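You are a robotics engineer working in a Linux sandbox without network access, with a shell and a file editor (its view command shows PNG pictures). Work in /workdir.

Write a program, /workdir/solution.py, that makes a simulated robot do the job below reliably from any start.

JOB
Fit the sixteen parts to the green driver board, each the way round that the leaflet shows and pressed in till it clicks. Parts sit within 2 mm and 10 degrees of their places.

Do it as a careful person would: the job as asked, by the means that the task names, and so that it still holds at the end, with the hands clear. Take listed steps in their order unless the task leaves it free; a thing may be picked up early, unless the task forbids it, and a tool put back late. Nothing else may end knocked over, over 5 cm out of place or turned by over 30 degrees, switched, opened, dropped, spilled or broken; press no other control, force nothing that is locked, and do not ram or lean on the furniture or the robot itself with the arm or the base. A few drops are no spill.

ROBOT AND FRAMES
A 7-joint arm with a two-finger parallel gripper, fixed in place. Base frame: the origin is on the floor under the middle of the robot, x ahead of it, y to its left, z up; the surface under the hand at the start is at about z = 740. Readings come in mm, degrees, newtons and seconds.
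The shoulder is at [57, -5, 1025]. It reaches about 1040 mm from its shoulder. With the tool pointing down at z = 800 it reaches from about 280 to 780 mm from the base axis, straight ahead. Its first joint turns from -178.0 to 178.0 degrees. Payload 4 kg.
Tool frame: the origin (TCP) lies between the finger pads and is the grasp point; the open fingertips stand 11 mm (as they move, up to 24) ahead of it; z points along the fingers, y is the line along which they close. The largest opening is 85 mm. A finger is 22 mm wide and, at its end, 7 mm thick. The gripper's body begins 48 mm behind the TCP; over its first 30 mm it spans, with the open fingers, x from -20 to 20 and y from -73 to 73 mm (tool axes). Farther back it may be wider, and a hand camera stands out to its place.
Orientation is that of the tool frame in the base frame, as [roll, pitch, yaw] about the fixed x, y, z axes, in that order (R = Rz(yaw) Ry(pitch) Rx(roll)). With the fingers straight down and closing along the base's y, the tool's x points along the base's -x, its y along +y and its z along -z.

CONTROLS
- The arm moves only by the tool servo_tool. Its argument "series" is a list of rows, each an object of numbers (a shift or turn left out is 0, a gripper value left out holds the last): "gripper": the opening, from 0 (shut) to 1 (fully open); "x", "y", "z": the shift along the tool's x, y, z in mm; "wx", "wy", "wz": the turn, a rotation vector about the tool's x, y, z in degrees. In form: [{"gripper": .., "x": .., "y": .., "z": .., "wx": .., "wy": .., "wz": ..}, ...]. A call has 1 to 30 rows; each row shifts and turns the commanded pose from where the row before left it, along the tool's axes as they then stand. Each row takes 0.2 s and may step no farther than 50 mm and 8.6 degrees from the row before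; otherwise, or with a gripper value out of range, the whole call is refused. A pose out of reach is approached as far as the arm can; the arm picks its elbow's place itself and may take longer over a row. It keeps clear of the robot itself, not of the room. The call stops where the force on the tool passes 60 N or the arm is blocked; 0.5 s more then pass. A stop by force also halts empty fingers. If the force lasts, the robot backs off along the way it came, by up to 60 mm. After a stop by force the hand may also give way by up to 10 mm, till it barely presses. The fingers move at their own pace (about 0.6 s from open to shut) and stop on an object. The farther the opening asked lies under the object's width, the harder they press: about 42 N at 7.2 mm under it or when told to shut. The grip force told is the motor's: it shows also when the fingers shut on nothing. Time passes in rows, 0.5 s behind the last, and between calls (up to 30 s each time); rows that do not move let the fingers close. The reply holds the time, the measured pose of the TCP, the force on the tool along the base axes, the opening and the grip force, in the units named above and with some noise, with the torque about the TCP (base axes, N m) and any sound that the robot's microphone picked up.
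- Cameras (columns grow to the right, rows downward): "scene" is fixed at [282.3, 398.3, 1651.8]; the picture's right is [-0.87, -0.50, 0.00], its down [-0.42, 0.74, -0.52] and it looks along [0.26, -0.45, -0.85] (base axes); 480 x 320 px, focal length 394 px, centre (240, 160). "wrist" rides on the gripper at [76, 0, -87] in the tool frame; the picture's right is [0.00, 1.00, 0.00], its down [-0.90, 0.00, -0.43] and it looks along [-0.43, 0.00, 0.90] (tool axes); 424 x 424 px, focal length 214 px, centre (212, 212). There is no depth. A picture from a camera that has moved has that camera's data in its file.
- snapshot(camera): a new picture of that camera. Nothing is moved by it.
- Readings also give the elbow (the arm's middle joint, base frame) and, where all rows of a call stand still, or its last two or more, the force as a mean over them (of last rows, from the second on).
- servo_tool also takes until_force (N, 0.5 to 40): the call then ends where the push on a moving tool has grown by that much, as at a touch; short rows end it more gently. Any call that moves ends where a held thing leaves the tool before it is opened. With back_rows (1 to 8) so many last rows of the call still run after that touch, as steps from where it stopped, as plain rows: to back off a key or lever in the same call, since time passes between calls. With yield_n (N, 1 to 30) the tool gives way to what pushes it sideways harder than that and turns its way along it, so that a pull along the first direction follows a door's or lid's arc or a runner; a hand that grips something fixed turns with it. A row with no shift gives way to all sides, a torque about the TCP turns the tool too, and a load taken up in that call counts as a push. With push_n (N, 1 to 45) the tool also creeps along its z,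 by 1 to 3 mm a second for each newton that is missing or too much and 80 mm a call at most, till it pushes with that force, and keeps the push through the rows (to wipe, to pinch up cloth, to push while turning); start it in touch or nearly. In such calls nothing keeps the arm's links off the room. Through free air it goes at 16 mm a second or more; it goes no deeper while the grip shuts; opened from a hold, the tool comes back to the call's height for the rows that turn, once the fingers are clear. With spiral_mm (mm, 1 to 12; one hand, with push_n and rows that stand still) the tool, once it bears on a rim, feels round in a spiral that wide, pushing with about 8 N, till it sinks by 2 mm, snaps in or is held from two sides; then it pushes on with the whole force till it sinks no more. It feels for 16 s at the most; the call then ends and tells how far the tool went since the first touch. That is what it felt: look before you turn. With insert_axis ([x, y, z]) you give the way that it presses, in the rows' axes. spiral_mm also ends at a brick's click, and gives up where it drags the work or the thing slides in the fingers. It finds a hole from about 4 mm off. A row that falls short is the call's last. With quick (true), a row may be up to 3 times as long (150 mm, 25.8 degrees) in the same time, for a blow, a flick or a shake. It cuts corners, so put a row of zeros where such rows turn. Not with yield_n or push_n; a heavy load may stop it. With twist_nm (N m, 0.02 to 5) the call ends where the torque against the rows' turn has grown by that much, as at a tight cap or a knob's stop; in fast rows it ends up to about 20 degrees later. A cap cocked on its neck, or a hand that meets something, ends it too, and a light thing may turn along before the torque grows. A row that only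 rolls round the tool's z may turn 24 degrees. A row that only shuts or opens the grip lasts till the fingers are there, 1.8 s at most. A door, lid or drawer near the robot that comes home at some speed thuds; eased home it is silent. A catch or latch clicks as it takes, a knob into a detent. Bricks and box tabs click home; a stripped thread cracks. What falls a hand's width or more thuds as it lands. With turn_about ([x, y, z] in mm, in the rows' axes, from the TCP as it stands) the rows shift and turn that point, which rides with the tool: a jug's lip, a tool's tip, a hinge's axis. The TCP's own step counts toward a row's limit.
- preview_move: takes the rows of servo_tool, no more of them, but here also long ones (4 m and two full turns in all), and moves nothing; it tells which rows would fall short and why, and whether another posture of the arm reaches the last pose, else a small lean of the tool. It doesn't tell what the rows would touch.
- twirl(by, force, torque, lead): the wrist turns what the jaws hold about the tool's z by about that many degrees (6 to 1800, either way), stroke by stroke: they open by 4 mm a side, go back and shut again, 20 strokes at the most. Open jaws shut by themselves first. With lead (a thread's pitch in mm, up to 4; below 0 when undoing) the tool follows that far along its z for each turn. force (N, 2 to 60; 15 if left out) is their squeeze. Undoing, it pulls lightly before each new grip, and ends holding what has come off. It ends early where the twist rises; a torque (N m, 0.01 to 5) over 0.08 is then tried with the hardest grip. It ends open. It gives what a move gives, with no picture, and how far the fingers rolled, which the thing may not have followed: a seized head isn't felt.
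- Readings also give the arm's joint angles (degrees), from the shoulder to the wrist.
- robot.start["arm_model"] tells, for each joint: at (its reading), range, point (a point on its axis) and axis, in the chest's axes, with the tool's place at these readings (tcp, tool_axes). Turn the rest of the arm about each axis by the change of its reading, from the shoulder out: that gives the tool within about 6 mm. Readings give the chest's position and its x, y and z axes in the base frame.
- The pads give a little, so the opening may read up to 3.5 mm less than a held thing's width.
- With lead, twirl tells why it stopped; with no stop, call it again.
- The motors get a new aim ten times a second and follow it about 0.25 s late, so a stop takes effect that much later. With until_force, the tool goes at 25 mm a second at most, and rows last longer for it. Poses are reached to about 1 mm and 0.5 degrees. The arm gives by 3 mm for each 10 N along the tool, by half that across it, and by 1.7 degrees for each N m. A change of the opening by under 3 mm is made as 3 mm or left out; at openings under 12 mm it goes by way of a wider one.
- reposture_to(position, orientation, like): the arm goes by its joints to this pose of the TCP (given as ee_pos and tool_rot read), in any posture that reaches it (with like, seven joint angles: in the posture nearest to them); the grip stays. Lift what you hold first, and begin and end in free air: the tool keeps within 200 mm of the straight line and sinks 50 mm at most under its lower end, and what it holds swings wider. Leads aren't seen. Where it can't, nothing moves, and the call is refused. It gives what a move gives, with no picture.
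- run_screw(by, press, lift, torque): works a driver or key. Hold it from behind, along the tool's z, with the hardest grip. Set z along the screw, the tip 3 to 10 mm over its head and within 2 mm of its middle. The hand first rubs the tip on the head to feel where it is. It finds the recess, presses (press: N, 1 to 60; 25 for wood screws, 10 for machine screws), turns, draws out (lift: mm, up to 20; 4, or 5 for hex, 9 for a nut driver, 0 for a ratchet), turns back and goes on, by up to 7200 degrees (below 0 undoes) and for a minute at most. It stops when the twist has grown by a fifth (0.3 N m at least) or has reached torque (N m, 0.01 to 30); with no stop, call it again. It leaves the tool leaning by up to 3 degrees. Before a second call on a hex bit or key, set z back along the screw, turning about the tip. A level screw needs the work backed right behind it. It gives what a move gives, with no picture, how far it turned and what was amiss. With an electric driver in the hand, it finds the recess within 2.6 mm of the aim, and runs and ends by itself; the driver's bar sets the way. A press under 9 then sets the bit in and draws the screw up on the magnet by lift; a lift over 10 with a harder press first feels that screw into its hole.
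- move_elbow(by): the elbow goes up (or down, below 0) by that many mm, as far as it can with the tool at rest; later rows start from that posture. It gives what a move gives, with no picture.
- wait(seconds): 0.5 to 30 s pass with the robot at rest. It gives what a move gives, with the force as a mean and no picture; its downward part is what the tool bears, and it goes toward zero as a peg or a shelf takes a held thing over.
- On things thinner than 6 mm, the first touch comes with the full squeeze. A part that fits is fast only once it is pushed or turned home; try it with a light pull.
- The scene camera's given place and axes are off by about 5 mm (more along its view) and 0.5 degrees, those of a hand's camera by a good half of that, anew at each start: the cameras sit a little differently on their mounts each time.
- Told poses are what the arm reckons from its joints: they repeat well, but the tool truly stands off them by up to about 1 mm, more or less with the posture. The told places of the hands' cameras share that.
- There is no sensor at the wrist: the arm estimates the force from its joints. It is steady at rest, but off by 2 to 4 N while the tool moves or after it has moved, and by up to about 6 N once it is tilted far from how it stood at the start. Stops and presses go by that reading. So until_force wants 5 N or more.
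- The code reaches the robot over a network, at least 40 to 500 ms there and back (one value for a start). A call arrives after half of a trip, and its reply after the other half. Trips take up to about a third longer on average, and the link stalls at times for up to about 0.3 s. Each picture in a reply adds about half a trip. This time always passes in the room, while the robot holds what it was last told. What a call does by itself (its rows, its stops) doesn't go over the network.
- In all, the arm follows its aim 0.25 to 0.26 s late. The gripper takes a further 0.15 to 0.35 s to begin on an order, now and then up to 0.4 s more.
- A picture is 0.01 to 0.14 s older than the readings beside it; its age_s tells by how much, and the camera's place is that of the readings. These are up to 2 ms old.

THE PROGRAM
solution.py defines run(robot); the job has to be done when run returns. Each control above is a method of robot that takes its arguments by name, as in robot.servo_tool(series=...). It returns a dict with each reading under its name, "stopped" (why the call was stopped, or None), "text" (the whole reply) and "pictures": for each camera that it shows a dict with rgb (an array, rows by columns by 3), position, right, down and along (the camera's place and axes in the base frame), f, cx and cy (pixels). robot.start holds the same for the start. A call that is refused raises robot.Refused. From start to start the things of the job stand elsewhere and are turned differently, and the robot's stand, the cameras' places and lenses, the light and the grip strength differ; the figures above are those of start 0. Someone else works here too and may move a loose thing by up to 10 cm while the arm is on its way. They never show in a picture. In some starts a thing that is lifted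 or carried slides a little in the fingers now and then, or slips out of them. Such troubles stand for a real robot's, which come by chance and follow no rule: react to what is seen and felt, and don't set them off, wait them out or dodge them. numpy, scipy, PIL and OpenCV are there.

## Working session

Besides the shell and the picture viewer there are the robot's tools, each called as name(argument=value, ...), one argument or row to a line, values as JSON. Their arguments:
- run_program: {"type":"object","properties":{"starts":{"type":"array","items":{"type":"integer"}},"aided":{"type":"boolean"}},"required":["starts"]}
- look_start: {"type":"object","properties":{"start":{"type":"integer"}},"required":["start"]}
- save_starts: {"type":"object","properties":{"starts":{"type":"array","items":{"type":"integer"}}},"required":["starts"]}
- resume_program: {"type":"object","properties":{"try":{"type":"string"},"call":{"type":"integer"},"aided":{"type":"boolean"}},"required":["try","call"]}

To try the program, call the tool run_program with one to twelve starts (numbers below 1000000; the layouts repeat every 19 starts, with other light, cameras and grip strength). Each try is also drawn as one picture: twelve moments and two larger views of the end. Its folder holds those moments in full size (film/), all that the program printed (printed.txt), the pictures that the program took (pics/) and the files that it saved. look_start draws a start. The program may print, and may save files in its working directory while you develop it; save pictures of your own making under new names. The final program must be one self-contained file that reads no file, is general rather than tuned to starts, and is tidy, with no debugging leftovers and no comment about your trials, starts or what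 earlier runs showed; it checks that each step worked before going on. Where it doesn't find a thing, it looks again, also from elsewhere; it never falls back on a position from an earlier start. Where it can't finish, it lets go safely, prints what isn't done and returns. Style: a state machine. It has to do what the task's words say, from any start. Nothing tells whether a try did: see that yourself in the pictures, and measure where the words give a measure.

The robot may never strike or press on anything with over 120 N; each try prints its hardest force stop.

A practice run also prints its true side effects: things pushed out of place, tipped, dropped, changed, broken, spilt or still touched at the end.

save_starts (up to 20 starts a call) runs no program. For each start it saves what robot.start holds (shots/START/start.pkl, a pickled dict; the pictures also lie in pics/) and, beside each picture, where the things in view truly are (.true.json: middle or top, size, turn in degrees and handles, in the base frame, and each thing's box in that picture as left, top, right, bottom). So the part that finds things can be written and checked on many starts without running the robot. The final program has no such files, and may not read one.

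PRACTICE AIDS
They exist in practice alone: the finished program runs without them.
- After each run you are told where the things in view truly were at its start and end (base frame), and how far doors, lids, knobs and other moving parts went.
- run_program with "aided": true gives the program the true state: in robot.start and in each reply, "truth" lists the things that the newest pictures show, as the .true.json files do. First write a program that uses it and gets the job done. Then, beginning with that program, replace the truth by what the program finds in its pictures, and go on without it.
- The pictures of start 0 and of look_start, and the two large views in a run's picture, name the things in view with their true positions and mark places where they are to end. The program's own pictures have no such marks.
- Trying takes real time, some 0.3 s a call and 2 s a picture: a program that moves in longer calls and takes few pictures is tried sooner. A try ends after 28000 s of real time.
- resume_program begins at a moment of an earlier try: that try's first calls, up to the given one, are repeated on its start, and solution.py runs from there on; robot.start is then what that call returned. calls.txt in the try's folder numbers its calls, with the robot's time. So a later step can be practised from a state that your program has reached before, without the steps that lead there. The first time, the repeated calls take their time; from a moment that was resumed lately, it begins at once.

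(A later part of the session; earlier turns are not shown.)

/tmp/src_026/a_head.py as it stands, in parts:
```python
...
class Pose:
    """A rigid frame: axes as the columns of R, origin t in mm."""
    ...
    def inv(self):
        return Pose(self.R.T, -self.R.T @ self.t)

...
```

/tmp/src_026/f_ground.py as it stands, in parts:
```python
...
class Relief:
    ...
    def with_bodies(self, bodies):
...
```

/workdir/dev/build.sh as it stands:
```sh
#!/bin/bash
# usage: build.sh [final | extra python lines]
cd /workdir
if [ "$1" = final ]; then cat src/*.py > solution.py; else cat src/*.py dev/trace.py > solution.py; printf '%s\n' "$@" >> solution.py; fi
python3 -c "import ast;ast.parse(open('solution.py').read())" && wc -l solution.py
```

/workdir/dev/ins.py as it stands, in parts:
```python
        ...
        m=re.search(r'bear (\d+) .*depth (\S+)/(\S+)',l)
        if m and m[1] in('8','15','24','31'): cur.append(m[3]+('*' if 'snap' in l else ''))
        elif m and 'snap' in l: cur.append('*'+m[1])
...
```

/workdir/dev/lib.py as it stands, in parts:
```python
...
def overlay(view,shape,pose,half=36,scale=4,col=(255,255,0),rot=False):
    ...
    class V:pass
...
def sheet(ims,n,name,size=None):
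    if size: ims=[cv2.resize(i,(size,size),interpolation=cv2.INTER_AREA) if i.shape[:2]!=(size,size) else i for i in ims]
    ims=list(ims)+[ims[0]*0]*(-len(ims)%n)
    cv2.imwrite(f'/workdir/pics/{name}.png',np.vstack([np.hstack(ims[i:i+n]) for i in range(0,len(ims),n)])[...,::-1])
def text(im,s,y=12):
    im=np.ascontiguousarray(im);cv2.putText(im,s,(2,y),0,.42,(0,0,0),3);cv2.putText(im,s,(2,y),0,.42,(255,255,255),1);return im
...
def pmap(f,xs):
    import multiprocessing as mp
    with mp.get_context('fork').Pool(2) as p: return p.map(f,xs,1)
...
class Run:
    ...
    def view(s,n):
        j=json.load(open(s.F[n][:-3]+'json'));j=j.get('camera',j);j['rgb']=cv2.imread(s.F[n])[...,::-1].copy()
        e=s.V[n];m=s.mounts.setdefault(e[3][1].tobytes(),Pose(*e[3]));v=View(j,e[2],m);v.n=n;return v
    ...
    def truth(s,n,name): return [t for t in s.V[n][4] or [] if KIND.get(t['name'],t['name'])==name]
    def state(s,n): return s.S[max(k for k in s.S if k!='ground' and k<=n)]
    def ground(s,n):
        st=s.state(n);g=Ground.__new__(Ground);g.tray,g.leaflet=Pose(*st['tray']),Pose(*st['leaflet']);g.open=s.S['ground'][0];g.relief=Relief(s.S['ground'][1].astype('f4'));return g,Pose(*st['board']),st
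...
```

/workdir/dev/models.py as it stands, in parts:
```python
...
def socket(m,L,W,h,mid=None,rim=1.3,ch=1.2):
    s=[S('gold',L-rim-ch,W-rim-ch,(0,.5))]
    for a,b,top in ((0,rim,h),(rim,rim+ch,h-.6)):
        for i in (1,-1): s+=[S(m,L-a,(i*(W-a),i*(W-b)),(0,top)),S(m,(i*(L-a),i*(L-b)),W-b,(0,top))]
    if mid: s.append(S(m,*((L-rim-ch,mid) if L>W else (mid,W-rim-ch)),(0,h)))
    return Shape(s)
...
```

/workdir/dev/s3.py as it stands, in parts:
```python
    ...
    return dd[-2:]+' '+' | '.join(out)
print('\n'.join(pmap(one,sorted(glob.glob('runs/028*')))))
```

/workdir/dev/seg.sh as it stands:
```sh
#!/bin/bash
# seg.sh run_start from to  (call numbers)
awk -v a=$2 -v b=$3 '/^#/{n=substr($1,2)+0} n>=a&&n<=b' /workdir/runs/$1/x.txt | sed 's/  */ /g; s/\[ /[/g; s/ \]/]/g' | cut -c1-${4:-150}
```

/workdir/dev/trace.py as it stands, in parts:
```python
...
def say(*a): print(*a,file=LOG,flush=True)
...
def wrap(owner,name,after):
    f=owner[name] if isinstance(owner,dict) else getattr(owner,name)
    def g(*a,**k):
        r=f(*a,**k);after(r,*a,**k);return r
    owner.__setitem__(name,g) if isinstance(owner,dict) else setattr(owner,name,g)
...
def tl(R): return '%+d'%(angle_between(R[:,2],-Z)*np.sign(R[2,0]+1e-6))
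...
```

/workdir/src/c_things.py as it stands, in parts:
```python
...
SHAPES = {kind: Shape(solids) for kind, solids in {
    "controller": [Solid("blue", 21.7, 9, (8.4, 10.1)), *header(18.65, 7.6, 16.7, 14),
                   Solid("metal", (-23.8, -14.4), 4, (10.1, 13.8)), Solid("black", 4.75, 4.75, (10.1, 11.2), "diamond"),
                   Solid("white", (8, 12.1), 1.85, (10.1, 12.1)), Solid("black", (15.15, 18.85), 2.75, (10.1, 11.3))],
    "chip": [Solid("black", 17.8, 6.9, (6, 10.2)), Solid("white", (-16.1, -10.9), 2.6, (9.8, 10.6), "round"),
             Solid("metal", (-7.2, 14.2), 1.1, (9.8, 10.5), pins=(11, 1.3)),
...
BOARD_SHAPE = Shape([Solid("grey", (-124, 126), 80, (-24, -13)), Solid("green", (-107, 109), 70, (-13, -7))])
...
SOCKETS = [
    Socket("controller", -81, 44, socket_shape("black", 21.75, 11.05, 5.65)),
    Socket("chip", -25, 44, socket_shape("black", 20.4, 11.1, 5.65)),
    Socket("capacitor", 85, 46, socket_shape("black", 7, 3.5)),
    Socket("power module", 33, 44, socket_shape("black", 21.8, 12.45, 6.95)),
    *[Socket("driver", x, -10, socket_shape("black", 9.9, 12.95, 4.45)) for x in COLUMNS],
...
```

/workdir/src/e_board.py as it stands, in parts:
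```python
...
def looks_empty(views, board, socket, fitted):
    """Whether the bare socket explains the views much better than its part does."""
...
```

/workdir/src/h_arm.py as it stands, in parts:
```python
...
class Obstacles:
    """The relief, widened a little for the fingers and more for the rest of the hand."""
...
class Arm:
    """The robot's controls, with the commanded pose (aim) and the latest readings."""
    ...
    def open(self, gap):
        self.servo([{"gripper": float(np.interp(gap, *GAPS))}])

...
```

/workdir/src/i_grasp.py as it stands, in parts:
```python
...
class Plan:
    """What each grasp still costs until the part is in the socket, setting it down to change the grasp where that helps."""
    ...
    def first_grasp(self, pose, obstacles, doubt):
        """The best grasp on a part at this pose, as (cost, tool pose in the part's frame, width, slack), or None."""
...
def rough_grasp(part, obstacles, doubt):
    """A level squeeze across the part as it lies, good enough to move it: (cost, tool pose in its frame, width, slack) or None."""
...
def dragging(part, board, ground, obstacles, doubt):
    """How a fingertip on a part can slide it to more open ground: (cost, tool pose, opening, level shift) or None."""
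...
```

```bash
cd /workdir && cat > dev/s4.py <<'E'
exec(open('dev/lib.py').read())
R=Run('028_start12');n=1097
G,B,st=R.ground(n);e=[e for e in R.EV if e[0]=='study' and e[1][-1]<=n][-1]
class Pt: pass
p=Pt();p.kind=e[2];p.pose=Pose(*e[3]);p.shape=SHAPES[p.kind];p.middle=p.pose@p.shape.middle
print(p.kind,B.inv()@p.middle,(B.inv()@p.pose).R,sorted(st['fitted']))
bodies=[(k.shape,B@k.mouth) for k in SOCKETS]+[(SHAPES[SOCKETS[i].kind],B@Pose(*q)) for i,q in st['fitted'].items()]
ob=Obstacles(G.relief.with_bodies([(BOARD_SHAPE,B)]+bodies))
t=time.time();pl=Plan(SOCKETS[13],B,ob);print(pl.first_grasp(p.pose,ob,0),time.time()-t)
for d in (0,3,6):
    t=time.time();print(rough_grasp(p,ob,d),time.time()-t)
    t=time.time();c=dragging(p,B,G,ob,d);print(c and (c[0],(B.inv()@c[1]).t,(B.inv()@c[1]).R[:,2],c[2],B.R.T@c[3]),time.time()-t)
E
python3 dev/s4.py
```

```text
red fuse [67.2  43.69 -4.55] [[ 1.    0.02  0.07]
 [-0.07  0.03  1.  ]
 [ 0.02 -1.    0.03]] [0, 2, 3, 4, 5, 6, 7, 8, 9, 10, 11, 12]
None 1.1679530143737793
None 0.07313060760498047
(np.float64(0.6376131598806049), array([85.32, 45.75, 20.76]), array([-0., -0., -1.]), 28, array([18.63, 69.55, -0.2 ])) 0.3774077892303467
None 0.11750197410583496
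(np.float64(0.6376131598806049), array([85.32, 45.75, 20.76]), array([-0., -0., -1.]), 28, array([18.63, 69.55, -0.2 ])) 0.35950732231140137
None 0.11119484901428223
(np.float64(0.9203061520096892), array([85.25, 43.16, 21.29]), array([-0.06, -0.17, -0.98]), 28, array([ 0.  , 72.  , -0.17])) 0.3583402633666992
```

```bash
cd /workdir && cat > dev/s5.py <<'E'
exec(open('dev/lib.py').read())
# false alarms of looks_empty on the last board views of runs, and hits where sockets are really empty
def one(dd):
    R=Run(dd[5:]);out=[]
    for e in R.EV:
        if e[0]=='board' and len(e[1])>=4:
            n=e[1][-1]
            try: G,B,st=R.ground(n)
            except ValueError: continue
            B=Pose(*e[2]);vs=[R.view(k) for k in e[1][-4:]];fitted={SOCKETS[i]:Pose(*q) for i,q in st['fitted'].items()}
            fa=[SOCKETS.index(s) for s in fitted if looks_empty(vs,B,s,fitted)]
            miss=[SOCKETS.index(s) for s in SOCKETS if s not in fitted and not looks_empty(vs,B,s,{**fitted,s:s.home})]
            out.append((n,len(fitted),fa,miss))
    return dd[-2:]+' '+str(out)
print('\n'.join(pmap(one,sorted(glob.glob('runs/028*')))))
E
timeout 500 python3 dev/s5.py
```

```text
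12 [(62, 0, [], [0, 1, 2, 3, 4, 5, 6, 7, 8, 9, 10, 11, 13, 15]), (324, 1, [], [1, 3]), (376, 1, [], [1, 3]), (429, 1, [], [1]), (1463, 14, [], [1]), (1515, 14, [], [1]), (1565, 14, [], [1]), (1619, 14, [], [1]), (1703, 14, [], [1])]
14 [(65, 0, [], [3, 4, 5, 6, 8, 9, 10, 11, 13, 15])]
15 [(61, 0, [], [0, 2, 3, 4, 5, 6, 7, 8, 9, 10, 11, 12, 13]), (673, 7, [], [9])]
17 [(54, 0, [], [1, 2, 3, 5, 6, 14]), (882, 13, [], [])]
t3 [(52, 0, [], [4, 5, 8])]
t5 [(65, 0, [], [0, 1, 2, 3, 4, 5, 6, 7, 8, 9, 10, 11, 12, 13])]
```

```bash
cd /workdir && cat >> dev/trace.py <<'E'
wrap(G,'dragging',lambda r,part,board,*a:say('   dragging',board.inv()@part.middle,r and ('%.1f gap%d tilt%s'%(r[0],r[2],tl(r[1].R)),board.R.T@r[3])))
_open=Arm.open
def _o(arm,gap):
    _open(arm,gap)
    if sys._getframe(1).f_code.co_name=='grip': say('      grip ask%.1f gap%.1f f%.1f'%(gap,arm.gap,arm.reply['grasp_force']))
Arm.open=_o
E
sed -i "s/in('8','15','24','31')/in('8','15','11','17','24','31')/" dev/ins.py
cat > dev/h_drag.py <<'E'
DONE=collections.Counter()
def HOOK(job,state):
    if state is None: return None
    if state.__name__=='pick' and not DONE['drag',job.socket.kind]:
        DONE['drag',job.socket.kind]=1;return job.drag
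    if state.__name__=='inspect': job.tries['failures',job.socket]=0
    if state.__name__=='choose':
        for i in (0,2,3,5,6,7,9,10,11,12,14,15): job.tries[SOCKETS[i]]=999
    if state.__name__=='review': return job.leave
    return state
E
dev/build.sh "BUDGET=1300" "$(cat dev/h_drag.py)"
```

```text
2410 solution.py
```

run_program(
  starts=[4,7],
  aided=true,
)

```text
start 4: the program ran to its end; ended at 784 s after 394 calls; force stops 0; side effects: none; picture: runs/029_start4/film.png
truly, at the start (base frame, mm): driver board middle [539.0, -31.0, 759.0], turned 9.0 degrees; controller module middle [776.0, 132.0, 759.0], turned -130.0 degrees; pulse timer chip middle [781.0, 272.0, 754.0], turned -72.0 degrees; power module middle [785.0, -82.0, 759.0], turned 15.0 degrees; capacitor middle [712.0, -307.0, 763.0], turned -96.0 degrees; motor driver middle [767.0, 11.0, 759.0], turned 7.0 degrees; terminal plug middle [717.0, 226.0, 765.0], turned -134.0 degrees; motor driver middle [556.0, 114.0, 762.0], turned 0.0 degrees; terminal plug middle [480.0, 233.0, 750.0], turned 42.0 degrees; motor driver middle [572.0, 329.0, 750.0], turned -59.0 degrees; terminal plug middle [608.0, 362.0, 750.0], turned -170.0 degrees; motor driver middle [473.0, 157.0, 750.0], turned -74.0 degrees; terminal plug middle [525.0, 274.0, 755.0], turned -96.0 degrees; relay middle [742.0, -161.0, 765.0], turned 37.0 degrees; red fuse middle [602.0, -223.0, 757.0], turned -5.0 degrees; relay middle [528.0, -309.0, 765.0], turned 50.0 degrees
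truly, at the end (base frame, mm): driver board middle [539.0, -31.0, 759.0], turned 9.0 degrees; controller module middle [757.0, 79.0, 756.0], turned -131.0 degrees; pulse timer chip middle [506.0, 8.0, 770.0], turned 9.0 degrees; power module middle [785.0, -82.0, 759.0], turned 15.0 degrees; capacitor middle [712.0, -308.0, 763.0], turned -96.0 degrees; motor driver middle [767.0, 11.0, 759.0], turned 7.0 degrees; terminal plug middle [717.0, 226.0, 765.0], turned -134.0 degrees; motor driver middle [451.0, -55.0, 776.0], turned 9.0 degrees; terminal plug middle [458.0, -99.0, 774.0], turned 9.0 degrees; motor driver middle [572.0, 329.0, 750.0], turned -59.0 degrees; terminal plug middle [608.0, 362.0, 750.0], turned -170.0 degrees; motor driver middle [473.0, 157.0, 750.0], turned -74.0 degrees; terminal plug middle [525.0, 274.0, 755.0], turned -96.0 degrees; red fuse middle [602.0, -7.0, 775.0], turned -172.0 degrees; driver project board middle [655.0, -35.0, 751.0], turned -90.0 degrees; leaflet middle [944.0, 26.0, 873.0], turned -84.0 degrees
Not fitted: controller, capacitor, power module, driver, driver, driver, plug, plug, plug, yellow fuse, relay, relay.
MB 391 fitted 4 calls 394 pics 125 real 713 cpu 52 sim 783 fails {}

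start 7: the program ran to its end; ended at 765 s after 498 calls; force stops 0; side effects: none; picture: runs/029_start7/film.png
truly, at the start (base frame, mm): driver board middle [590.0, 88.0, 761.0], turned 24.0 degrees; controller module middle [663.0, 280.0, 762.0], turned -65.0 degrees; pulse timer chip middle [658.0, 429.0, 750.0], turned -86.0 degrees; power module middle [743.0, -79.0, 759.0], turned 3.0 degrees; capacitor middle [729.0, -276.0, 757.0], turned 180.0 degrees; motor driver middle [782.0, 207.0, 759.0], turned -126.0 degrees; terminal plug middle [783.0, 337.0, 755.0], turned 95.0 degrees; motor driver middle [715.0, 398.0, 763.0], turned -172.0 degrees; terminal plug middle [570.0, 328.0, 765.0], turned -123.0 degrees; motor driver middle [487.0, 364.0, 747.0], turned -120.0 degrees; terminal plug middle [473.0, 300.0, 750.0], turned -107.0 degrees; motor driver middle [620.0, 408.0, 759.0], turned -53.0 degrees; terminal plug middle [524.0, 379.0, 759.0], turned -173.0 degrees; relay middle [761.0, 1.0, 765.0], turned -69.0 degrees; red fuse middle [521.0, -126.0, 751.0], turned -90.0 degrees; relay middle [646.0, -230.0, 771.0], turned 7.0 degrees
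truly, at the end (base frame, mm): driver board middle [590.0, 88.0, 761.0], turned 24.0 degrees; pulse timer chip middle [549.0, 118.0, 771.0], turned 24.0 degrees; power module middle [743.0, -79.0, 759.0], turned 3.0 degrees; capacitor middle [729.0, -276.0, 757.0], turned 180.0 degrees; motor driver middle [512.0, 42.0, 777.0], turned 23.0 degrees; terminal plug middle [783.0, 337.0, 755.0], turned 95.0 degrees; motor driver middle [715.0, 398.0, 763.0], turned -172.0 degrees; terminal plug middle [570.0, 328.0, 765.0], turned -123.0 degrees; motor driver middle [487.0, 364.0, 747.0], turned -120.0 degrees; terminal plug middle [529.0, 1.0, 776.0], turned 24.0 degrees; terminal plug middle [524.0, 379.0, 759.0], turned -173.0 degrees; relay middle [761.0, 1.0, 765.0], turned -69.0 degrees; red fuse middle [645.0, 127.0, 776.0], turned 25.0 degrees; relay middle [646.0, -230.0, 771.0], turned 7.0 degrees; yellow fuse middle [664.0, -274.0, 751.0], turned -110.0 degrees; driver project board middle [655.0, 65.0, 751.0], turned -90.0 degrees
Not fitted: controller, capacitor, power module, driver, driver, driver, plug, plug, plug, yellow fuse, relay, relay.
MB 393 fitted 4 calls 498 pics 127 real 764 cpu 62 sim 765 fails {}
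```

```bash
cd /workdir; for s in 4 7; do echo == $s; dev/seg.sh 029_start$s 60 999 150 | grep -v "local\|cannot\|  *study.* [12] \[" | head -150; done | cut -c1-140 | head -230
```

```text
== 4
#60 t88 CHOOSE 
#60 t88 INSPECT ('chip', 1)
 study chip 3 [780.7 272.8 754.4] tilt0 sup911 mis0.29 lead0.18 so0.93
#73 t130 DRAG 
 dragging [287.8 261.4 -22.4] ('0.3 gap0 tilt+19', array([12.7, -12.7, -0.3]))
#82 t156 INSPECT ('chip', 1)
 study chip 3 [779.9 271.7 753.9] tilt1 sup981 mis0.30 lead0.15 so0.98
#93 t181 PICK 
 grasp 4.8 w35.6 s5.0 tilt+13
 #97 seen [-0.4 -0.1 0.1] sup967 mis0.34
 grip ask34.1 gap36.0 f5.0
 grip ask0.0 gap36.0 f35.4
#104 t204 WEIGH 
 #106 hand [0.2 0. -1.7] [0.1 -0. 0.] gap 36.0
#106 t204 CARRY 
 #110 hand [0.1 0.1 -1.5] [-0. -0.2 0.1] gap 36.0
 offset [0.1 -0.6 29.7] [-0.2 -0.2 -0.]
#110 t210 ALIGN 
 #113 hand [0.1 0.1 -1.6] [0.1 -0.2 -0.1] gap 36.0
 offset [-0.1 -0.7 4.8] [-0.2 -0.1 0.1]
#114 t218 INSERT 
 #116 bear 5 [0.2 -0.7] depth -0.3/1.2 [1.1 -0.2 0.1] F [1.4 -0.7 5.3] g36.0 
 #117 bear 11 [-0. -0.3] depth 1.6/3.1 [1.2 -0.2 0.1] F [0.5 -1.1 10.] g36.0 
 #118 bear 17 [-0. -0.2] depth 4.5/6.0 [1.1 -0. 0.1] F [-1. -0.9 16.2] g36.0 snap 
 #119 bear 3 [0. -0.3] depth 4.5/6.0 [1.1 0.1 0.1] F [1. -0.3 2.8] g36.0 
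#119 t233 RELEASE 
#122 t238 VERIFY 
#125 t240 CHOOSE 
#125 t240 INSPECT ('driver', 4)
 study driver 3 [555.9 115.3 761.6] tilt21 sup425 mis0.50 lead0.92 so1.00
 study driver 4 [555.8 115.3 761.6] tilt20 sup452 mis0.49 lead0.88 so1.00
 study driver 5 [555.8 115.3 761.7] tilt20 sup447 mis0.48 lead0.86 so1.00
 study driver 6 [555.8 115.2 761.8] tilt20 sup433 mis0.51 lead0.88 so1.00
#150 t299 DRAG 
 dragging [41.4 141.1 -10.5] ('-0.8 gap0 tilt+0', array([-12.7, -12.7, 0.2]))
#158 t321 INSPECT ('driver', 4)
 study driver 3 [556. 115.1 762.8] tilt20 sup490 mis0.50 lead0.93 so1.00
 #178 repos [612.1 93.9 893.7] F [0.6 0.9 -1.7] gap 85.2 
 study driver 4 [556. 115.1 762.8] tilt20 sup455 mis0.49 lead0.93 so1.00
 study driver 5 [556.1 115.1 762.7] tilt20 sup442 mis0.49 lead0.96 so1.00
 study driver 6 [555.9 115.1 762.1] tilt20 sup457 mis0.53 lead0.92 so1.00
#191 t376 PICK 
 grasp 2.1 w15.1 s5.0 tilt-20
 #194 seen [-0.3 -0.2 -0.1] sup439 mis0.29
 grip ask13.6 gap15.5 f6.7
 grip ask0.0 gap15.5 f38.2
#201 t398 WEIGH 
 #202 hand [0.1 0. 0.2] [0. 0. -0.] gap 15.5
#202 t398 CARRY 
 #205 hand [0.1 0. 0.1] [0.1 -0.2 -0.1] gap 15.5
 offset [0.1 0.1 29.8] [0.2 -0.1 0.2]
#205 t402 ALIGN 
 #207 hand [0.1 0. 0.2] [0. -0.1 0.] gap 15.5
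 offset [0.2 0.3 4.7] [0.2 -0. 0.]
#209 t410 INSERT 
 #211 bear 5 [0.9 -0.1] depth 2.0/1.9 [-0.5 0.7 0.2] F [1.8 2.1 4.5] g15.5 tip3.1 
 #212 bear 11 [0.2 -0.3] depth 5.6/5.4 [-0.5 0.6 0.1] F [-1.4 2.7 11.3] g15.5 tip3.1 
 #213 bear 17 [-0.2 0.] depth 6.5/6.3 [-0.3 0.1 -0.] F [-3.3 2.9 17.] g15.5 tip3.1 snap 
 #214 bear 3 [1.4 -0.5] depth 2.0/1.8 [-0.5 0.7 0.1] F [1.4 1.7 3.7] g15.5 tip3.1 pop 
#214 t425 RELEASE 
#217 t431 VERIFY 
#219 t433 CHOOSE 
#219 t433 INSPECT ('plug', 8)
 study plug 3 [479.4 233.1 749.4] tilt0 sup654 mis0.19 lead0.12 so1.00
#230 t457 DRAG 
 dragging [-16. 269.7 -21.5] ('-0.8 gap0 tilt+0', array([-4.7, 17.4, 0.1]))
#238 t480 INSPECT ('plug', 8)
 study plug 3 [473.5 249. 750.4] tilt1 sup676 mis0.19 lead0.10 so1.00
 study plug 4 [473.3 249. 750.5] tilt0 sup652 mis0.21 lead0.08 so1.00
 study plug 5 [473.3 249. 750.6] tilt1 sup625 mis0.20 lead0.03 so1.00
 study plug 6 [473.2 249.1 750.8] tilt0 sup630 mis0.19 lead0.03 so1.00
#260 t524 PICK 
 grasp 1.5 w12.6 s5.0 tilt+0
 #264 seen [0.1 -0. 0.] sup609 mis0.13
 grip ask11.1 gap12.7 f6.2
 grip ask0.0 gap12.7 f33.0
#271 t547 WEIGH 
 #273 hand [-0.1 -0. -0.8] [-0.2 0.1 0.2] gap 12.7
 staging 7.5 (array([419.1, 332. , 740.]), 'down', array([-0., -0., -1.]), '+0')
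#273 t547 STAGE 
 #277 hand [-0. -0. -0.6] [-0.2 0.1 0.2] gap 12.7
 #279 servo [420.8 332.7 772.] F [-0.4 2.4 0.4] gap 12.7 stopped in row 10: TOUCH 
#282 t563 INSPECT ('plug', 8)
 study plug 3 [421. 332.2 749.9] tilt2 sup689 mis0.24 lead0.22 so1.00
#295 t589 PICK 
 grasp 1.5 w12.6 s5.0 tilt-2
 #299 seen [-0.1 -0.3 0.1] sup623 mis0.19
 grip ask11.1 gap13.3 f4.6
 grip ask0.0 gap13.3 f32.8
#306 t611 WEIGH 
 #308 hand [-0.2 -0.1 -1.3] [0.1 0.3 -0.4] gap 13.3
#308 t611 CARRY 
 #312 hand [-0.1 0.1 -1.5] [0.2 0.4 -0.2] gap 12.7
 offset [0.6 -0.4 30.4] [0.3 0.1 0.]
#312 t618 ALIGN 
 #315 hand [-0.1 0.1 -1.5] [0.1 0.4 0.1] gap 12.7
 offset [1. 0.1 4.2] [0.1 0.1 -0.2]
#318 t628 INSERT 
 #320 bear 5 [0.6 -0.3] depth -3.2/-1.7 [-0.5 0.2 0.1] F [2.1 -0.1 6.7] g12.7 tip3.1 
 #321 bear 11 [0.8 -0.] depth -1.8/-0.4 [-0.3 0.1 0.1] F [0.4 1.7 11.5] g12.7 tip4.5 
 #322 bear 17 [-0.2 0.1] depth 3.9/5.4 [-0.4 0.2 0.1] F [0. 1.9 17.2] g12.7 tip4.5 snap 
 #323 bear 3 [0.4 -0.2] depth 1.7/3.1 [-0.3 0.3 -0.] F [1.4 0.8 4.1] g12.7 tip3.1 
#323 t645 RELEASE 
#326 t650 VERIFY 
#329 t652 CHOOSE 
#329 t652 INSPECT ('red fuse', 13)
 study red fuse 3 [601.4 -221.8 757.7] tilt87 sup618 mis0.21 lead0.35 so1.00
#340 t669 DRAG 
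 dragging [33. -199.1 -15.2] ('-0.8 gap0 tilt+0', array([12.7, 12.7, -0.2]))
#349 t694 INSPECT ('red fuse', 13)
 study red fuse 3 [602. -221.7 757.3] tilt88 sup608 mis0.27 lead0.31 so0.99
#362 t712 PICK 
 grasp 10.1 w18.8 s5.0 tilt+50
 #367 seen [0.3 0.1 0.] sup562 mis0.16
 grip ask17.3 gap19.5 f6.0
 grip ask0.0 gap19.5 f38.5
#374 t742 WEIGH 
 #376 hand [1.4 -0.9 -0.7] [3.1 0.4 -2.5] gap 19.5
#376 t742 CARRY 
 #379 hand [0.5 -1. 0.6] [2.8 0. -2.1] gap 19.5
 offset [-1.1 2.9 29.6] [0.2 0.5 -0.1]
#379 t750 ALIGN 
 #381 hand [0.6 -1. 0.8] [3.2 0.1 -2.6] gap 19.5
 offset [-0. 0. 4.1] [-0.2 -0.5 0.]
#381 t754 INSERT 
 #383 bear 5 [0.1 0.2] depth 1.5/0.4 [0.1 -0.6 0.1] F [-1.1 0.9 5.] g19.5 
 #384 bear 11 [0. 0.3] depth 3.1/2.1 [0.2 -0.9 0.1] F [-0.3 0.7 10.5] g19.5 
 #385 bear 17 [0.5 0.5] depth 7.5/6.4 [0.4 -1. 0.3] F [-0.4 0.2 16.6] g19.5 snap 
 #386 bear 3 [0.4 0.4] depth 7.4/6.4 [-0. -0.6 0.2] F [-0.3 1.9 2.5] g19.5 
#386 t769 RELEASE 
#390 t776 VERIFY 
#392 t778 CHOOSE 
#392 t778 LEAVE 
== 7
#69 t92 DRAG 
 dragging [200.5 285.1 -23.2] ('-0.5 gap0 tilt+9', array([-35.4, 35.4, 0.1]))
#77 t114 INSPECT ('chip', 1)
 study chip 3 [654.4 429.1 752.8] tilt123 sup548 mis0.73 lead0.00 so0.83
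 study chip 4 [657. 429.4 751.7] tilt16 sup653 mis0.31 lead0.16 so0.92
#92 t144 PICK 
 grasp 6.4 w35.6 s5.0 tilt+26
 #95 seen [-0.2 0.3 -0.] sup1025 mis0.21
 grip ask34.1 gap36.0 f5.0
 grip ask0.0 gap36.0 f35.4
#102 t157 WEIGH 
 #103 hand [0.1 0.1 -0.9] [-0.5 -0.2 0.7] gap 36.0
#103 t157 CARRY 
 #106 hand [0.1 -0. -0.8] [-0.4 -0.2 0.5] gap 36.0
 offset [-0.6 0.4 30.7] [0.1 -0.2 0.1]
#106 t162 ALIGN 
 #108 hand [0.1 0. -0.8] [-0.3 -0.2 0.4] gap 36.0
 offset [0.5 -0.2 4.3] [-0.1 -0.1 0.2]
#109 t165 INSERT 
 #111 bear 5 [-0.5 -0.2] depth 1.1/1.9 [0.3 1. 0.3] F [-1.7 -1.4 5.4] g36.0 
 #112 bear 11 [0.2 -0.3] depth 3.1/3.8 [0.2 0.7 0.2] F [-1.6 -2.8 10.4] g36.0 
 #113 bear 17 [0.4 -0.1] depth 5.4/6.1 [0.2 0.2 0.2] F [-2.4 -1.4 16.4] g36.0 
 #114 bear 24 [0.4 -0.1] depth 5.6/6.3 [0.2 -0. 0.1] F [-2.3 -1.1 23.8] g36.0 
 #115 bear 31 [0.5 -0.] depth 5.8/6.5 [0.2 -0.3 0.1] F [-5. -0.9 31.9] g36.0 
 #116 bear 3 [0.7 -0.6] depth 4.6/5.4 [0. 0.8 0.1] F [-0.2 -3. 3.4] g36.0 
#116 t184 RELEASE 
#119 t188 VERIFY 
 #121 seen [0.4 -0. -5.7] [2.7 -0.7 0.4] sup96 mis0.35
#121 t189 PRESS 
 #125 bear 6 height -0.1 F [-2.1 2.6 5.9] g0.0 
 #126 bear 22 height -2.3 F [-3.3 2.5 21.] g0.0 snap 
 #127 bear 3 height -1.0 F [-1.3 2.3 3.4] g0.0 
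#129 t203 VERIFY 
#131 t204 CHOOSE 
#131 t204 INSPECT ('driver', 4)
 study driver 3 [780.9 206.7 760.9] tilt0 sup486 mis0.44 lead0.86 so0.99
#142 t223 DRAG 
 dragging [224.5 31.9 -13.9] ('-0.4 gap0 tilt+9', array([-50. , 0. , 0.1]))
 #149 repos [598.9 153.3 896.5] F [-1.5 0.3 1.5] gap 85.2 
#156 t251 INSPECT ('driver', 4)
 study driver 3 [781.1 206.3 760.9] tilt1 sup466 mis0.40 lead0.71 so0.99
#166 t271 PICK 
 grasp 3.8 w15.1 s5.0 tilt+15
 #170 seen [0.3 -0.2 -0.] sup437 mis0.25
 grip ask13.6 gap15.6 f5.3
 grip ask0.0 gap15.6 f38.5
#177 t285 WEIGH 
 #178 hand [0.2 0.2 -1.4] [0.6 0.2 -0.6] gap 15.6
#178 t285 CARRY 
 #180 servo [682.3 130.8 821.8] F [0.6 -0.6 1.] gap 0.0 stopped in row 9: the held thing left the tool 
#180 t287 LOST 
#181 t289 SEEK ('driver', 4)
 spotted [('driver', [733, 151, 759])]
#201 t302 CHOOSE 
#201 t302 INSPECT ('driver', 4)
 study driver 3 [732.8 150.9 760.8] tilt94 sup370 mis0.38 lead0.27 so1.00
#210 t313 PICK 
 grasp 16.4 w15.1 s5.0 tilt+2
 #213 seen [0.2 0.1 -0.1] sup349 mis0.58
 grip ask13.6 gap15.6 f6.6
 grip ask0.0 gap15.6 f38.6
#220 t329 WEIGH 
 #221 hand [-0. -0. -0.2] [0.3 0.1 -0.5] gap 15.6
 staging 14.6 (array([539.8, -47.8, 759.7]), 'down', array([-0. , 1. , 0.1]), '+3')
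#221 t329 STAGE 
 #224 hand [-0. -0. -0.3] [0.4 0.1 -0.7] gap 15.6
 #226 servo [549.3 -57.4 776.4] F [0.4 -0.3 0.9] gap 15.6 stopped in row 10: TOUCH 
#229 t340 INSPECT ('driver', 4)
 study driver 3 [547.4 -56.1 760.] tilt93 sup513 mis0.48 lead0.42 so1.00
 study driver 4 [547.4 -56.1 760.] tilt94 sup514 mis0.48 lead0.38 so1.00
 study driver 5 [547.3 -56.1 760.1] tilt94 sup508 mis0.44 lead0.38 so0.99
#248 t368 PICK 
 grasp 8.6 w15.1 s5.0 tilt-34
 #252 seen [-0.1 0.2 0.2] sup370 mis0.28
 grip ask13.6 gap15.6 f7.8
 grip ask0.0 gap15.6 f39.0
#259 t387 WEIGH 
 #260 hand [-0.1 -0.1 -0.2] [0. -0.1 0.] gap 15.6
#260 t387 CARRY 
 #264 hand [-0.2 -0. 0.] [0.2 0. -0.2] gap 15.6
 offset [-0.5 0.9 29.3] [0.1 0.2 0.4]
#264 t393 ALIGN 
 #266 hand [-0.1 -0. 0.] [0.1 0. -0.1] gap 15.6
 offset [-0.1 0.1 4.8] [0.2 -0.2 -0.2]
#266 t395 INSERT 
 #268 bear 5 [0. 0.6] depth 5.3/5.2 [0.3 -0.3 -0.1] F [1.7 0.6 3.7] g15.6 
 #269 bear 17 [-0.2 0.7] depth 5.8/5.7 [0.6 -0.4 -0.] F [-1.1 0.2 18.] g15.6 
 #270 bear 24 [-0.1 0.7] depth 5.8/5.7 [0.8 -0.6 -0.1] F [-0.1 0.3 23.8] g15.6 
 #271 bear 31 [-0.2 0.7] depth 5.9/5.8 [1. -0.7 -0.] F [-1.2 -0.8 31.5] g15.6 
 #272 bear 3 [0. 0.7] depth 5.2/5.1 [-0. -0.1 -0.1] F [-0.5 -1.3 3.2] g15.6 
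#272 t410 RELEASE 
#275 t414 VERIFY 
 #277 seen [-0.5 -0.6 -3.1] [0.3 1.1 0.1] sup273 mis0.57
 study driver 3 [510.6 42.9 779.8] tilt0 sup225 mis0.66 lead1.01 so1.00
#285 t437 PRESS 
```

```bash
cd /workdir && dev/seg.sh 029_start7 275 999 150 | grep -v "local\|cannot\|  *study.* [12] \[" | cut -c1-140 | head -120; grep -h "pop" runs/0[12]*/x.txt | cut -c1-150; cat runs/0*/x.txt | grep -o "[a-z]* *$" | sort | uniq -c | sort -rn | head -20
```

```text
#275 t414 VERIFY 
 #277 seen [-0.5 -0.6 -3.1] [0.3 1.1 0.1] sup273 mis0.57
 study driver 3 [510.6 42.9 779.8] tilt0 sup225 mis0.66 lead1.01 so1.00
#285 t437 PRESS 
 #289 bear 6 height 0.4 F [-1. 0.9 6.5] g0.0 
 #290 bear 22 height -1.1 F [-4.4 3.2 21.5] g0.0 snap 
 #291 bear 3 height -0.4 F [-1.5 0.6 3.3] g0.0 
#293 t452 VERIFY 
#295 t453 CHOOSE 
#295 t453 INSPECT ('plug', 8)
 study plug 3 [472.1 300.2 751.8] tilt1 sup648 mis0.22 lead0.14 so1.00
#307 t473 DRAG 
 dragging [-20.9 241. -22.5] ('-0.8 gap0 tilt+0', array([9. , 15.6, -0.]))
#314 t491 INSPECT ('plug', 8)
 study plug 3 [474.9 316. 751.] tilt1 sup660 mis0.15 lead0.08 so1.00
 study plug 4 [474.7 315.9 751.3] tilt0 sup640 mis0.17 lead0.08 so1.00
 study plug 5 [474.5 316.1 751.4] tilt0 sup643 mis0.21 lead0.06 so1.00
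 study plug 6 [474.6 316.2 751.3] tilt1 sup643 mis0.21 lead0.10 so1.00
#333 t521 PICK 
 grasp 1.5 w12.6 s5.0 tilt-1
 #337 seen [0.3 0.3 0.1] sup620 mis0.15
 grip ask11.1 gap13.2 f4.8
 grip ask0.0 gap13.2 f33.1
#344 t533 WEIGH 
 #346 hand [-0.2 -0.1 -1.8] [0.4 0.4 -0.8] gap 13.2
#346 t533 CARRY 
 #349 hand [-0.1 0. -1.] [0.2 0.2 -0.3] gap 13.2
 offset [-1.4 0.9 29.1] [-0.4 0.1 -0.6]
#349 t538 ALIGN 
 #351 hand [-0.1 -0. -1.1] [-0. 0.2 -0.] gap 12.8
 offset [0.8 0. 4.4] [-0.2 0.2 -0.4]
#355 t545 INSERT 
 #357 bear 5 [-0.8 0.] depth -0.1/1.0 [0.5 0.5 0.2] F [-0.7 -0. 4.4] g12.8 
 #358 bear 11 [-0.2 -0.1] depth 2.3/3.4 [0.3 0.2 0.1] F [-1.3 0.2 12.] g12.8 
 #359 bear 17 [-0.4 0.2] depth 5.6/6.7 [0.2 0.2 0.1] F [-1.3 -0.9 18.] g12.8 snap 
 #360 bear 3 [-0.4 0.2] depth 5.6/6.7 [0.4 0.5 0.2] F [-0.4 -0.2 3.2] g12.8 
#360 t559 RELEASE 
#363 t563 VERIFY 
#365 t564 CHOOSE 
#365 t564 INSPECT ('red fuse', 13)
 study red fuse 3 [520.7 -126.3 752.9] tilt88 sup642 mis0.24 lead0.23 so1.00
#378 t580 DRAG 
 dragging [-149.4 -168. -20.9] ('-0.8 gap0 tilt+0', array([18., -0., -0.]))
#385 t598 INSPECT ('red fuse', 13)
 study red fuse 3 [520. -125.6 753.1] tilt88 sup587 mis0.29 lead0.35 so0.98
 study red fuse 4 [520.2 -125.8 752.9] tilt88 sup570 mis0.30 lead0.31 so0.99
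 study red fuse 5 [520.2 -125.7 752.8] tilt88 sup577 mis0.29 lead0.34 so0.99
 study red fuse 6 [520.3 -125.8 752.7] tilt88 sup572 mis0.34 lead0.29 so1.00
#407 t626 PICK 
 grasp 11.7 w18.8 s5.0 tilt-28
 #410 seen [0.2 0. 0.2] sup497 mis0.10
 grip ask17.3 gap19.2 f14.3
 grip ask0.0 gap18.8 f38.4
 #417 servo [507.9 -125.7 786.9] F [0.2 0.2 1.8] gap 5.2 stopped in row 1: the held thing left the tool 
#417 t641 PUT_ASIDE 
 #422 servo [532.1 -127.6 780.4] F [-1.7 0.8 3.7] gap 0.0 stopped in row 6: TOUCH 
#422 t646 LOST 
#423 t648 SEEK ('red fuse', 13)
 spotted [('red fu', [532, -122, 753])]
#433 t663 CHOOSE 
#433 t663 INSPECT ('red fuse', 13)
 study red fuse 3 [530.8 -122.1 753.6] tilt88 sup551 mis0.52 lead0.29 so1.00
 study red fuse 4 [530.9 -121.9 753.3] tilt89 sup529 mis0.50 lead0.27 so0.99
 study red fuse 5 [531.1 -121.8 753.1] tilt89 sup533 mis0.45 lead0.25 so0.99
 study red fuse 6 [531. -122. 753.3] tilt89 sup546 mis0.43 lead0.25 so0.99
#456 t705 PICK 
 grasp 11.9 w18.8 s5.0 tilt-29
 #459 seen [-0.5 0. -0.3] sup456 mis0.14
 grip ask17.3 gap19.2 f4.9
 grip ask0.0 gap18.8 f29.6
#466 t721 WEIGH 
 #467 hand [0.2 -0.1 0.4] [0.6 -0. -1.] gap 18.8
#467 t721 CARRY 
 #472 hand [0.3 -0.8 -0.1] [0.1 -0.1 -0.1] gap 18.8
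 offset [-3. 0.1 30.1] [0.3 0.5 -0.8]
#472 t729 ALIGN 
 #476 hand [-0.1 -0. 0.2] [0. -0.1 0.4] gap 18.8
 offset [0. -0.6 6.1] [0. 0.3 -0.4]
#484 t742 INSERT 
 #486 bear 5 [-0.2 -0.] depth -5.4/-5.6 [0.2 -0. 0.3] F [0.1 2.8 4.4] g18.8 
 #487 bear 11 [0.6 -0.1] depth -4.1/-4.3 [0.7 0. 0.2] F [-1.7 4.2 11.3] g18.8 
 #488 bear 17 [0.3 0.2] depth 0.2/0.0 [1.1 0.2 0.2] F [1.7 2. 15.3] g19.2 snap 
 #489 bear 3 [0.4 0.3] depth 0.2/0.0 [0.4 -0.3 0.1] F [-0.9 4.6 3.6] g19.2 
#489 t754 RELEASE 
#493 t760 VERIFY 
#496 t761 CHOOSE 
#496 t761 LEAVE 
    #322 bear 3 [ 0.2 -0.3] depth 5.3/5.8 [-0.4 -0.9 -0. ] F [0.  2.2 3.4] g15.6  pop 
    #214 bear 3 [ 1.4 -0.5] depth 2.0/1.8 [-0.5  0.7  0.1] F [1.4 1.7 3.7] g15.5 tip3.1 pop 
   2745  
    854   
    457    
    102 snap 
     78 one
     15 snap
     15 a
      8 i
      7 short 
      7 e
      6 tool 
      6 sh
      6 is
      5 shoulder
      5 its
      5 is 
      5 en
      5 by 
      4 sho
      3 unreachable
```

```bash
cd /workdir && cat > /tmp/t.py <<'E'
exec(open('dev/lib.py').read())
R=Run('029_start4')
for n in sorted(R.V):
    if n>200:
        T=R.V[n][4] or []
        print(n,[(t['name'][:8],t['centre']) for t in T if t['name'] in('driver board',) or abs(t['centre'][0]-451)<5 and abs(t['centre'][1]+55)<5])
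        if n>230: break
print(R.V[n][4][0]);B=R.ground(n)[1];print(B.t,B.R)
E
python3 /tmp/t.py
```

```text
202 [('driver b', [539.0, -31.0, 759.0])]
205 [('driver b', [539.0, -31.0, 759.0]), ('motor dr', [451.0, -55.0, 810.0])]
207 [('driver b', [539.0, -31.0, 759.0]), ('motor dr', [451.0, -55.0, 785.0])]
219 [('driver b', [539.0, -31.0, 759.0]), ('motor dr', [451.0, -55.0, 776.0])]
222 [('driver b', [539.0, -31.0, 759.0]), ('motor dr', [451.0, -55.0, 776.0])]
225 [('driver b', [539.0, -31.0, 759.0]), ('motor dr', [451.0, -55.0, 776.0])]
230 [('driver b', [539.0, -31.0, 759.0]), ('motor dr', [451.0, -55.0, 776.0])]
242 [('driver b', [539.0, -31.0, 759.0]), ('motor dr', [451.0, -55.0, 776.0])]
{'name': 'driver board', 'centre': [539.0, -31.0, 759.0], 'size': [250.0, 160.0, 24.0], 'yaw': 9.0, 'tilt': 1, 'foot_top_z': [745.0, 773.0]}
[537.58 -30.64 771.85] [[ 0.99 -0.16 -0.02]
 [ 0.16  0.99 -0.  ]
 [ 0.02 -0.    1.  ]]
```

```bash
cd /workdir && grep -l "pop" runs/0*/x.txt; dev/seg.sh $(grep -l "pop" runs/028*/x.txt | cut -d/ -f2) 300 335 150 | grep -v "local\|cannot"; grep -n "def in_hand" -B1 -A32 src/g_parts.py; grep -h "heard" -r runs/029_start4/calls.txt | head -3
```

```text
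runs/028_start5/x.txt
runs/029_start4/x.txt
#305 t521 WEIGH 
 #306 hand [-0. -0.2 -0.3] [-0.7 0.1 0.6] gap 15.6
#306 t521 CARRY 
 #309 hand [-0.1 -0.1 -0.7] [-0.6 0.1 0.4] gap 15.6
 offset [-0.5 0.4 30.2] [-0.2 0.1 -0.1]
#309 t525 ALIGN 
 #312 hand [-0. -0.2 -0.5] [-0.3 0.1 0.] gap 15.6
 offset [0.4 -0.4 4.1] [0.5 0.3 0.4]
#316 t534 INSERT 
 #318 bear 5 [1. -1.] depth 2.9/3.4 [-0.6 -0.8 -0.1] F [2.3 -2.8 3.4] g15.6 tip2.2 
 #319 bear 8 [0.5 -0.9] depth 3.4/3.9 [-0.6 -0.8 -0.1] F [3.8 -3.1 8.] g15.6 tip2.2 
 #320 bear 15 [0.3 -0.7] depth 3.6/4.1 [-0.5 -0.7 -0.1] F [5.5 -3.4 14.8] g15.6 tip2.2 
 #321 bear 24 [0.2 -0.4] depth 5.0/5.5 [-0.2 -0.5 -0.] F [8.2 -2.5 24.3] g15.6 tip2.2 snap 
 #322 bear 3 [0.2 -0.3] depth 5.3/5.8 [-0.4 -0.9 -0.] F [0. 2.2 3.4] g15.6 pop 
#322 t551 RELEASE 
#325 t555 VERIFY 
#328 t557 CHOOSE 
#328 t557 INSPECT ('driver', 5)
 study driver 2 [650.9 164.6 759.5] tilt0 sup434 mis0.72 lead0.94 so1.00
 study plug 2 [580.2 185.2 751.3] tilt71 sup743 mis0.35 lead0.14 so1.00
 study driver 3 [650.7 164.7 759.6] tilt0 sup465 mis0.55 lead0.95 so0.99
 study driver 4 [650.8 164.7 759.6] tilt0 sup489 mis0.54 lead0.92 so1.00
 study driver 5 [650.8 164.7 759.6] tilt0 sup489 mis0.55 lead0.93 so1.00
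 study driver 6 [650.8 164.7 759.5] tilt0 sup465 mis0.52 lead0.92 so1.00
310-
311:def in_hand(kind, view, hold, others, jarred):
312-    """How a part that was gripped at hold sits between the pads now. It may have slid down, or have been jarred by a push."""
313-    tool, pose = view.tool, view.tool @ hold
314-    shift, angle = (0.6, 4) if jarred else (0.3, 1.2)
315-    spread = np.linalg.inv(information(tool @ Pose(t=(0, 0, pad_tip(view.gap) - 4)), pose.t, (shift, 0.3, shift), (1, angle, 1)))
316-    sliding = np.r_[1.2 * (Z - tool.R[2, 1] * tool.R[:, 1]), 0, 0, 0]
317-    rolling = lever(pose @ SHAPES[kind].middle, pose.t) @ np.r_[0, 0, 0, pose.R[:, 2]] * 0.15 * (kind == "capacitor")
318-    prior = (pose, np.linalg.inv(spread + np.outer(sliding, sliding) + np.outer(rolling, rolling)))
319-    return tool.inv() @ refine(kind, [view], pose, others, (1.6, 1.2, 0.9, 0.7, 0.7, 0.7), prior, wary=True)[0]
320-
321-
322-@functools.cache
323-def main_materials(kind):
324-    shares = np.bincount(skin(kind)[1].ravel()) / skin(kind)[1].size
325-    return np.nonzero(shares > 0.1)[0]
326-
327-
328-def showing(evidences, place, count):
329-    """The nearest views that show this place."""
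330-    found = []
331-    for evidence in evidences:
332-        uv, depth = evidence.view.project(place)
333-        if depth > 40 and ((uv > 8) & (uv + 8 < evidence.view.size)).all() and not evidence.blind[int(uv[1]), int(uv[0])]:
334-            found.append((np.linalg.norm(place - evidence.view.camera.t), evidence))
335-    return [evidence for _, evidence in sorted(found, key=lambda f: f[0])[:count]]
336-
337-
338-def spot_parts(evidences, wanted, ground, relief, is_new):
339-    """Rough sightings of the wanted kinds of part (a count for each) that are not yet explained in the views."""
340-    field = np.dstack([FIELD, relief.under(FIELD) + 6])
341-    projections = [evidence.view.project(field) for evidence in evidences]
342-    weights = [sample((~e.blind).astype("f4"), uv) * (depth > 40) * (200 / np.maximum(depth, 150)) ** 3 for e, (uv, depth) in zip(evidences, projections)]
343-    options = []
```

```bash
cd /workdir && cat > /tmp/t.py <<'E'
exec(open('dev/lib.py').read())
R=Run('029_start7');ims=[]
for e in R.EV:
    if e[0]=='hand' and e[1]>460:
        v=R.view(e[1]);p=Pose(*e[3]);print(e[1],p@SHAPES[e[2]].middle,R.truth(e[1],'red fuse')[0]['centre'] if R.truth(e[1],'red fuse') else None)
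        ims.append(text(overlay(v,SHAPES[e[2]],p,50,4),str(e[1])))
sheet(ims,3,'t')
E
python3 /tmp/t.py; dev/seg.sh 029_start7 466 490 150
```

```text
467 [ 529.68 -121.84  783.47] [537.0, -126.0, 783.0]
472 [646.52 127.29 814.27] [647.0, 128.0, 805.0]
476 [643.55 126.83 789.7 ] [645.0, 128.0, 781.0]
#466 t721 WEIGH 
 #467 hand [0.2 -0.1 0.4] [0.6 -0. -1.] gap 18.8
#467 t721 CARRY 
 #472 hand [0.3 -0.8 -0.1] [0.1 -0.1 -0.1] gap 18.8
 local [-1.7 -0.1 -0.5] [0.1 0. -0.1] n9 mis0.17
 offset [-3. 0.1 30.1] [0.3 0.5 -0.8]
#472 t729 ALIGN 
 #476 hand [-0.1 -0. 0.2] [0. -0.1 0.4] gap 18.8
 local [-1.7 -0.2 -0.7] [0.2 -0. -0.1] n9 mis0.16
 offset [0. -0.6 6.1] [0. 0.3 -0.4]
#484 t742 INSERT 
 #486 bear 5 [-0.2 -0.] depth -5.4/-5.6 [0.2 -0. 0.3] F [0.1 2.8 4.4] g18.8 
 #487 bear 11 [0.6 -0.1] depth -4.1/-4.3 [0.7 0. 0.2] F [-1.7 4.2 11.3] g18.8 
 #488 bear 17 [0.3 0.2] depth 0.2/0.0 [1.1 0.2 0.2] F [1.7 2. 15.3] g19.2 snap 
 #489 bear 3 [0.4 0.3] depth 0.2/0.0 [0.4 -0.3 0.1] F [-0.9 4.6 3.6] g19.2 
#489 t754 RELEASE 
```

View /workdir/pics/t.png

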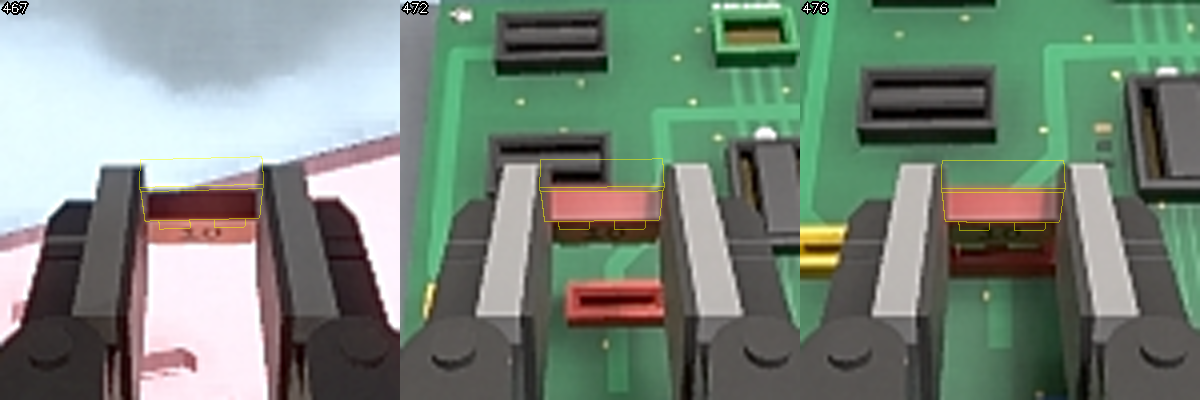

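```bash
cd /workdir && cat > /tmp/t.py <<'E'
exec(open('dev/lib.py').read())
R=Run('029_start7');ims=[]
for e in R.EV:
    if e[0] in('pick','study') and e[2]=='red fuse' and e[1][-1] in(407,410,456,459):
        for n in e[1][-2:]:
            v=R.view(n);p=Pose(*e[3]);print(e[0],n,p@SHAPES[e[2]].middle,p.R[:,2],R.truth(n,'red fuse'))
            ims.append(text(overlay(v,SHAPES[e[2]],p,50,4),str(n)))
for n in sorted(R.V):
    if 411<n<430: print(n,R.truth(n,'red fuse'))
sheet(ims,3,'t')
E
python3 /tmp/t.py; dev/seg.sh 029_start7 407 422 150
```

```text
study 404 [ 520.27 -125.81  752.69] [-1.    0.01  0.03] [{'name': 'red fuse', 'centre': [521.0, -126.0, 751.0], 'size': [19.0, 5.0, 19.0], 'yaw': -90.0, 'tilt': 87, 'foot_top_z': [748.0, 754.0]}]
study 407 [ 520.27 -125.81  752.69] [-1.    0.01  0.03] [{'name': 'red fuse', 'centre': [521.0, -126.0, 751.0], 'size': [19.0, 5.0, 19.0], 'yaw': -90.0, 'tilt': 87, 'foot_top_z': [748.0, 754.0]}]
pick 410 [ 520.45 -125.78  752.87] [-1.    0.01  0.03] [{'name': 'red fuse', 'centre': [521.0, -126.0, 751.0], 'size': [19.0, 5.0, 19.0], 'yaw': -90.0, 'tilt': 87, 'foot_top_z': [748.0, 754.0]}]
study 452 [ 531.   -121.95  753.25] [-0.88  0.48  0.  ] [{'name': 'red fuse', 'centre': [532.0, -122.0, 751.0], 'size': [19.0, 5.0, 19.0], 'yaw': -118.0, 'tilt': 87, 'foot_top_z': [748.0, 754.0]}]
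study 456 [ 531.   -121.95  753.25] [-0.88  0.48  0.  ] [{'name': 'red fuse', 'centre': [532.0, -122.0, 751.0], 'size': [19.0, 5.0, 19.0], 'yaw': -118.0, 'tilt': 87, 'foot_top_z': [748.0, 754.0]}]
pick 459 [ 530.48 -121.93  752.91] [-0.88  0.47  0.  ] [{'name': 'red fuse', 'centre': [532.0, -122.0, 751.0], 'size': [19.0, 5.0, 19.0], 'yaw': -118.0, 'tilt': 87, 'foot_top_z': [748.0, 754.0]}]
420 [{'name': 'red fuse', 'centre': [532.0, -122.0, 751.0], 'size': [19.0, 5.0, 19.0], 'yaw': -118.0, 'tilt': 87, 'foot_top_z': [748.0, 754.0]}]
426 [{'name': 'red fuse', 'centre': [532.0, -122.0, 751.0], 'size': [19.0, 5.0, 19.0], 'yaw': -118.0, 'tilt': 87, 'foot_top_z': [748.0, 754.0]}]
#407 t626 PICK 
 grasp 11.7 w18.8 s5.0 tilt-28
 #410 seen [0.2 0. 0.2] sup497 mis0.10
 grip ask17.3 gap19.2 f14.3
 grip ask0.0 gap18.8 f38.4
 #417 servo [507.9 -125.7 786.9] F [0.2 0.2 1.8] gap 5.2 stopped in row 1: the held thing left the tool 
#417 t641 PUT_ASIDE 
 #422 servo [532.1 -127.6 780.4] F [-1.7 0.8 3.7] gap 0.0 stopped in row 6: TOUCH 
#422 t646 LOST 
```

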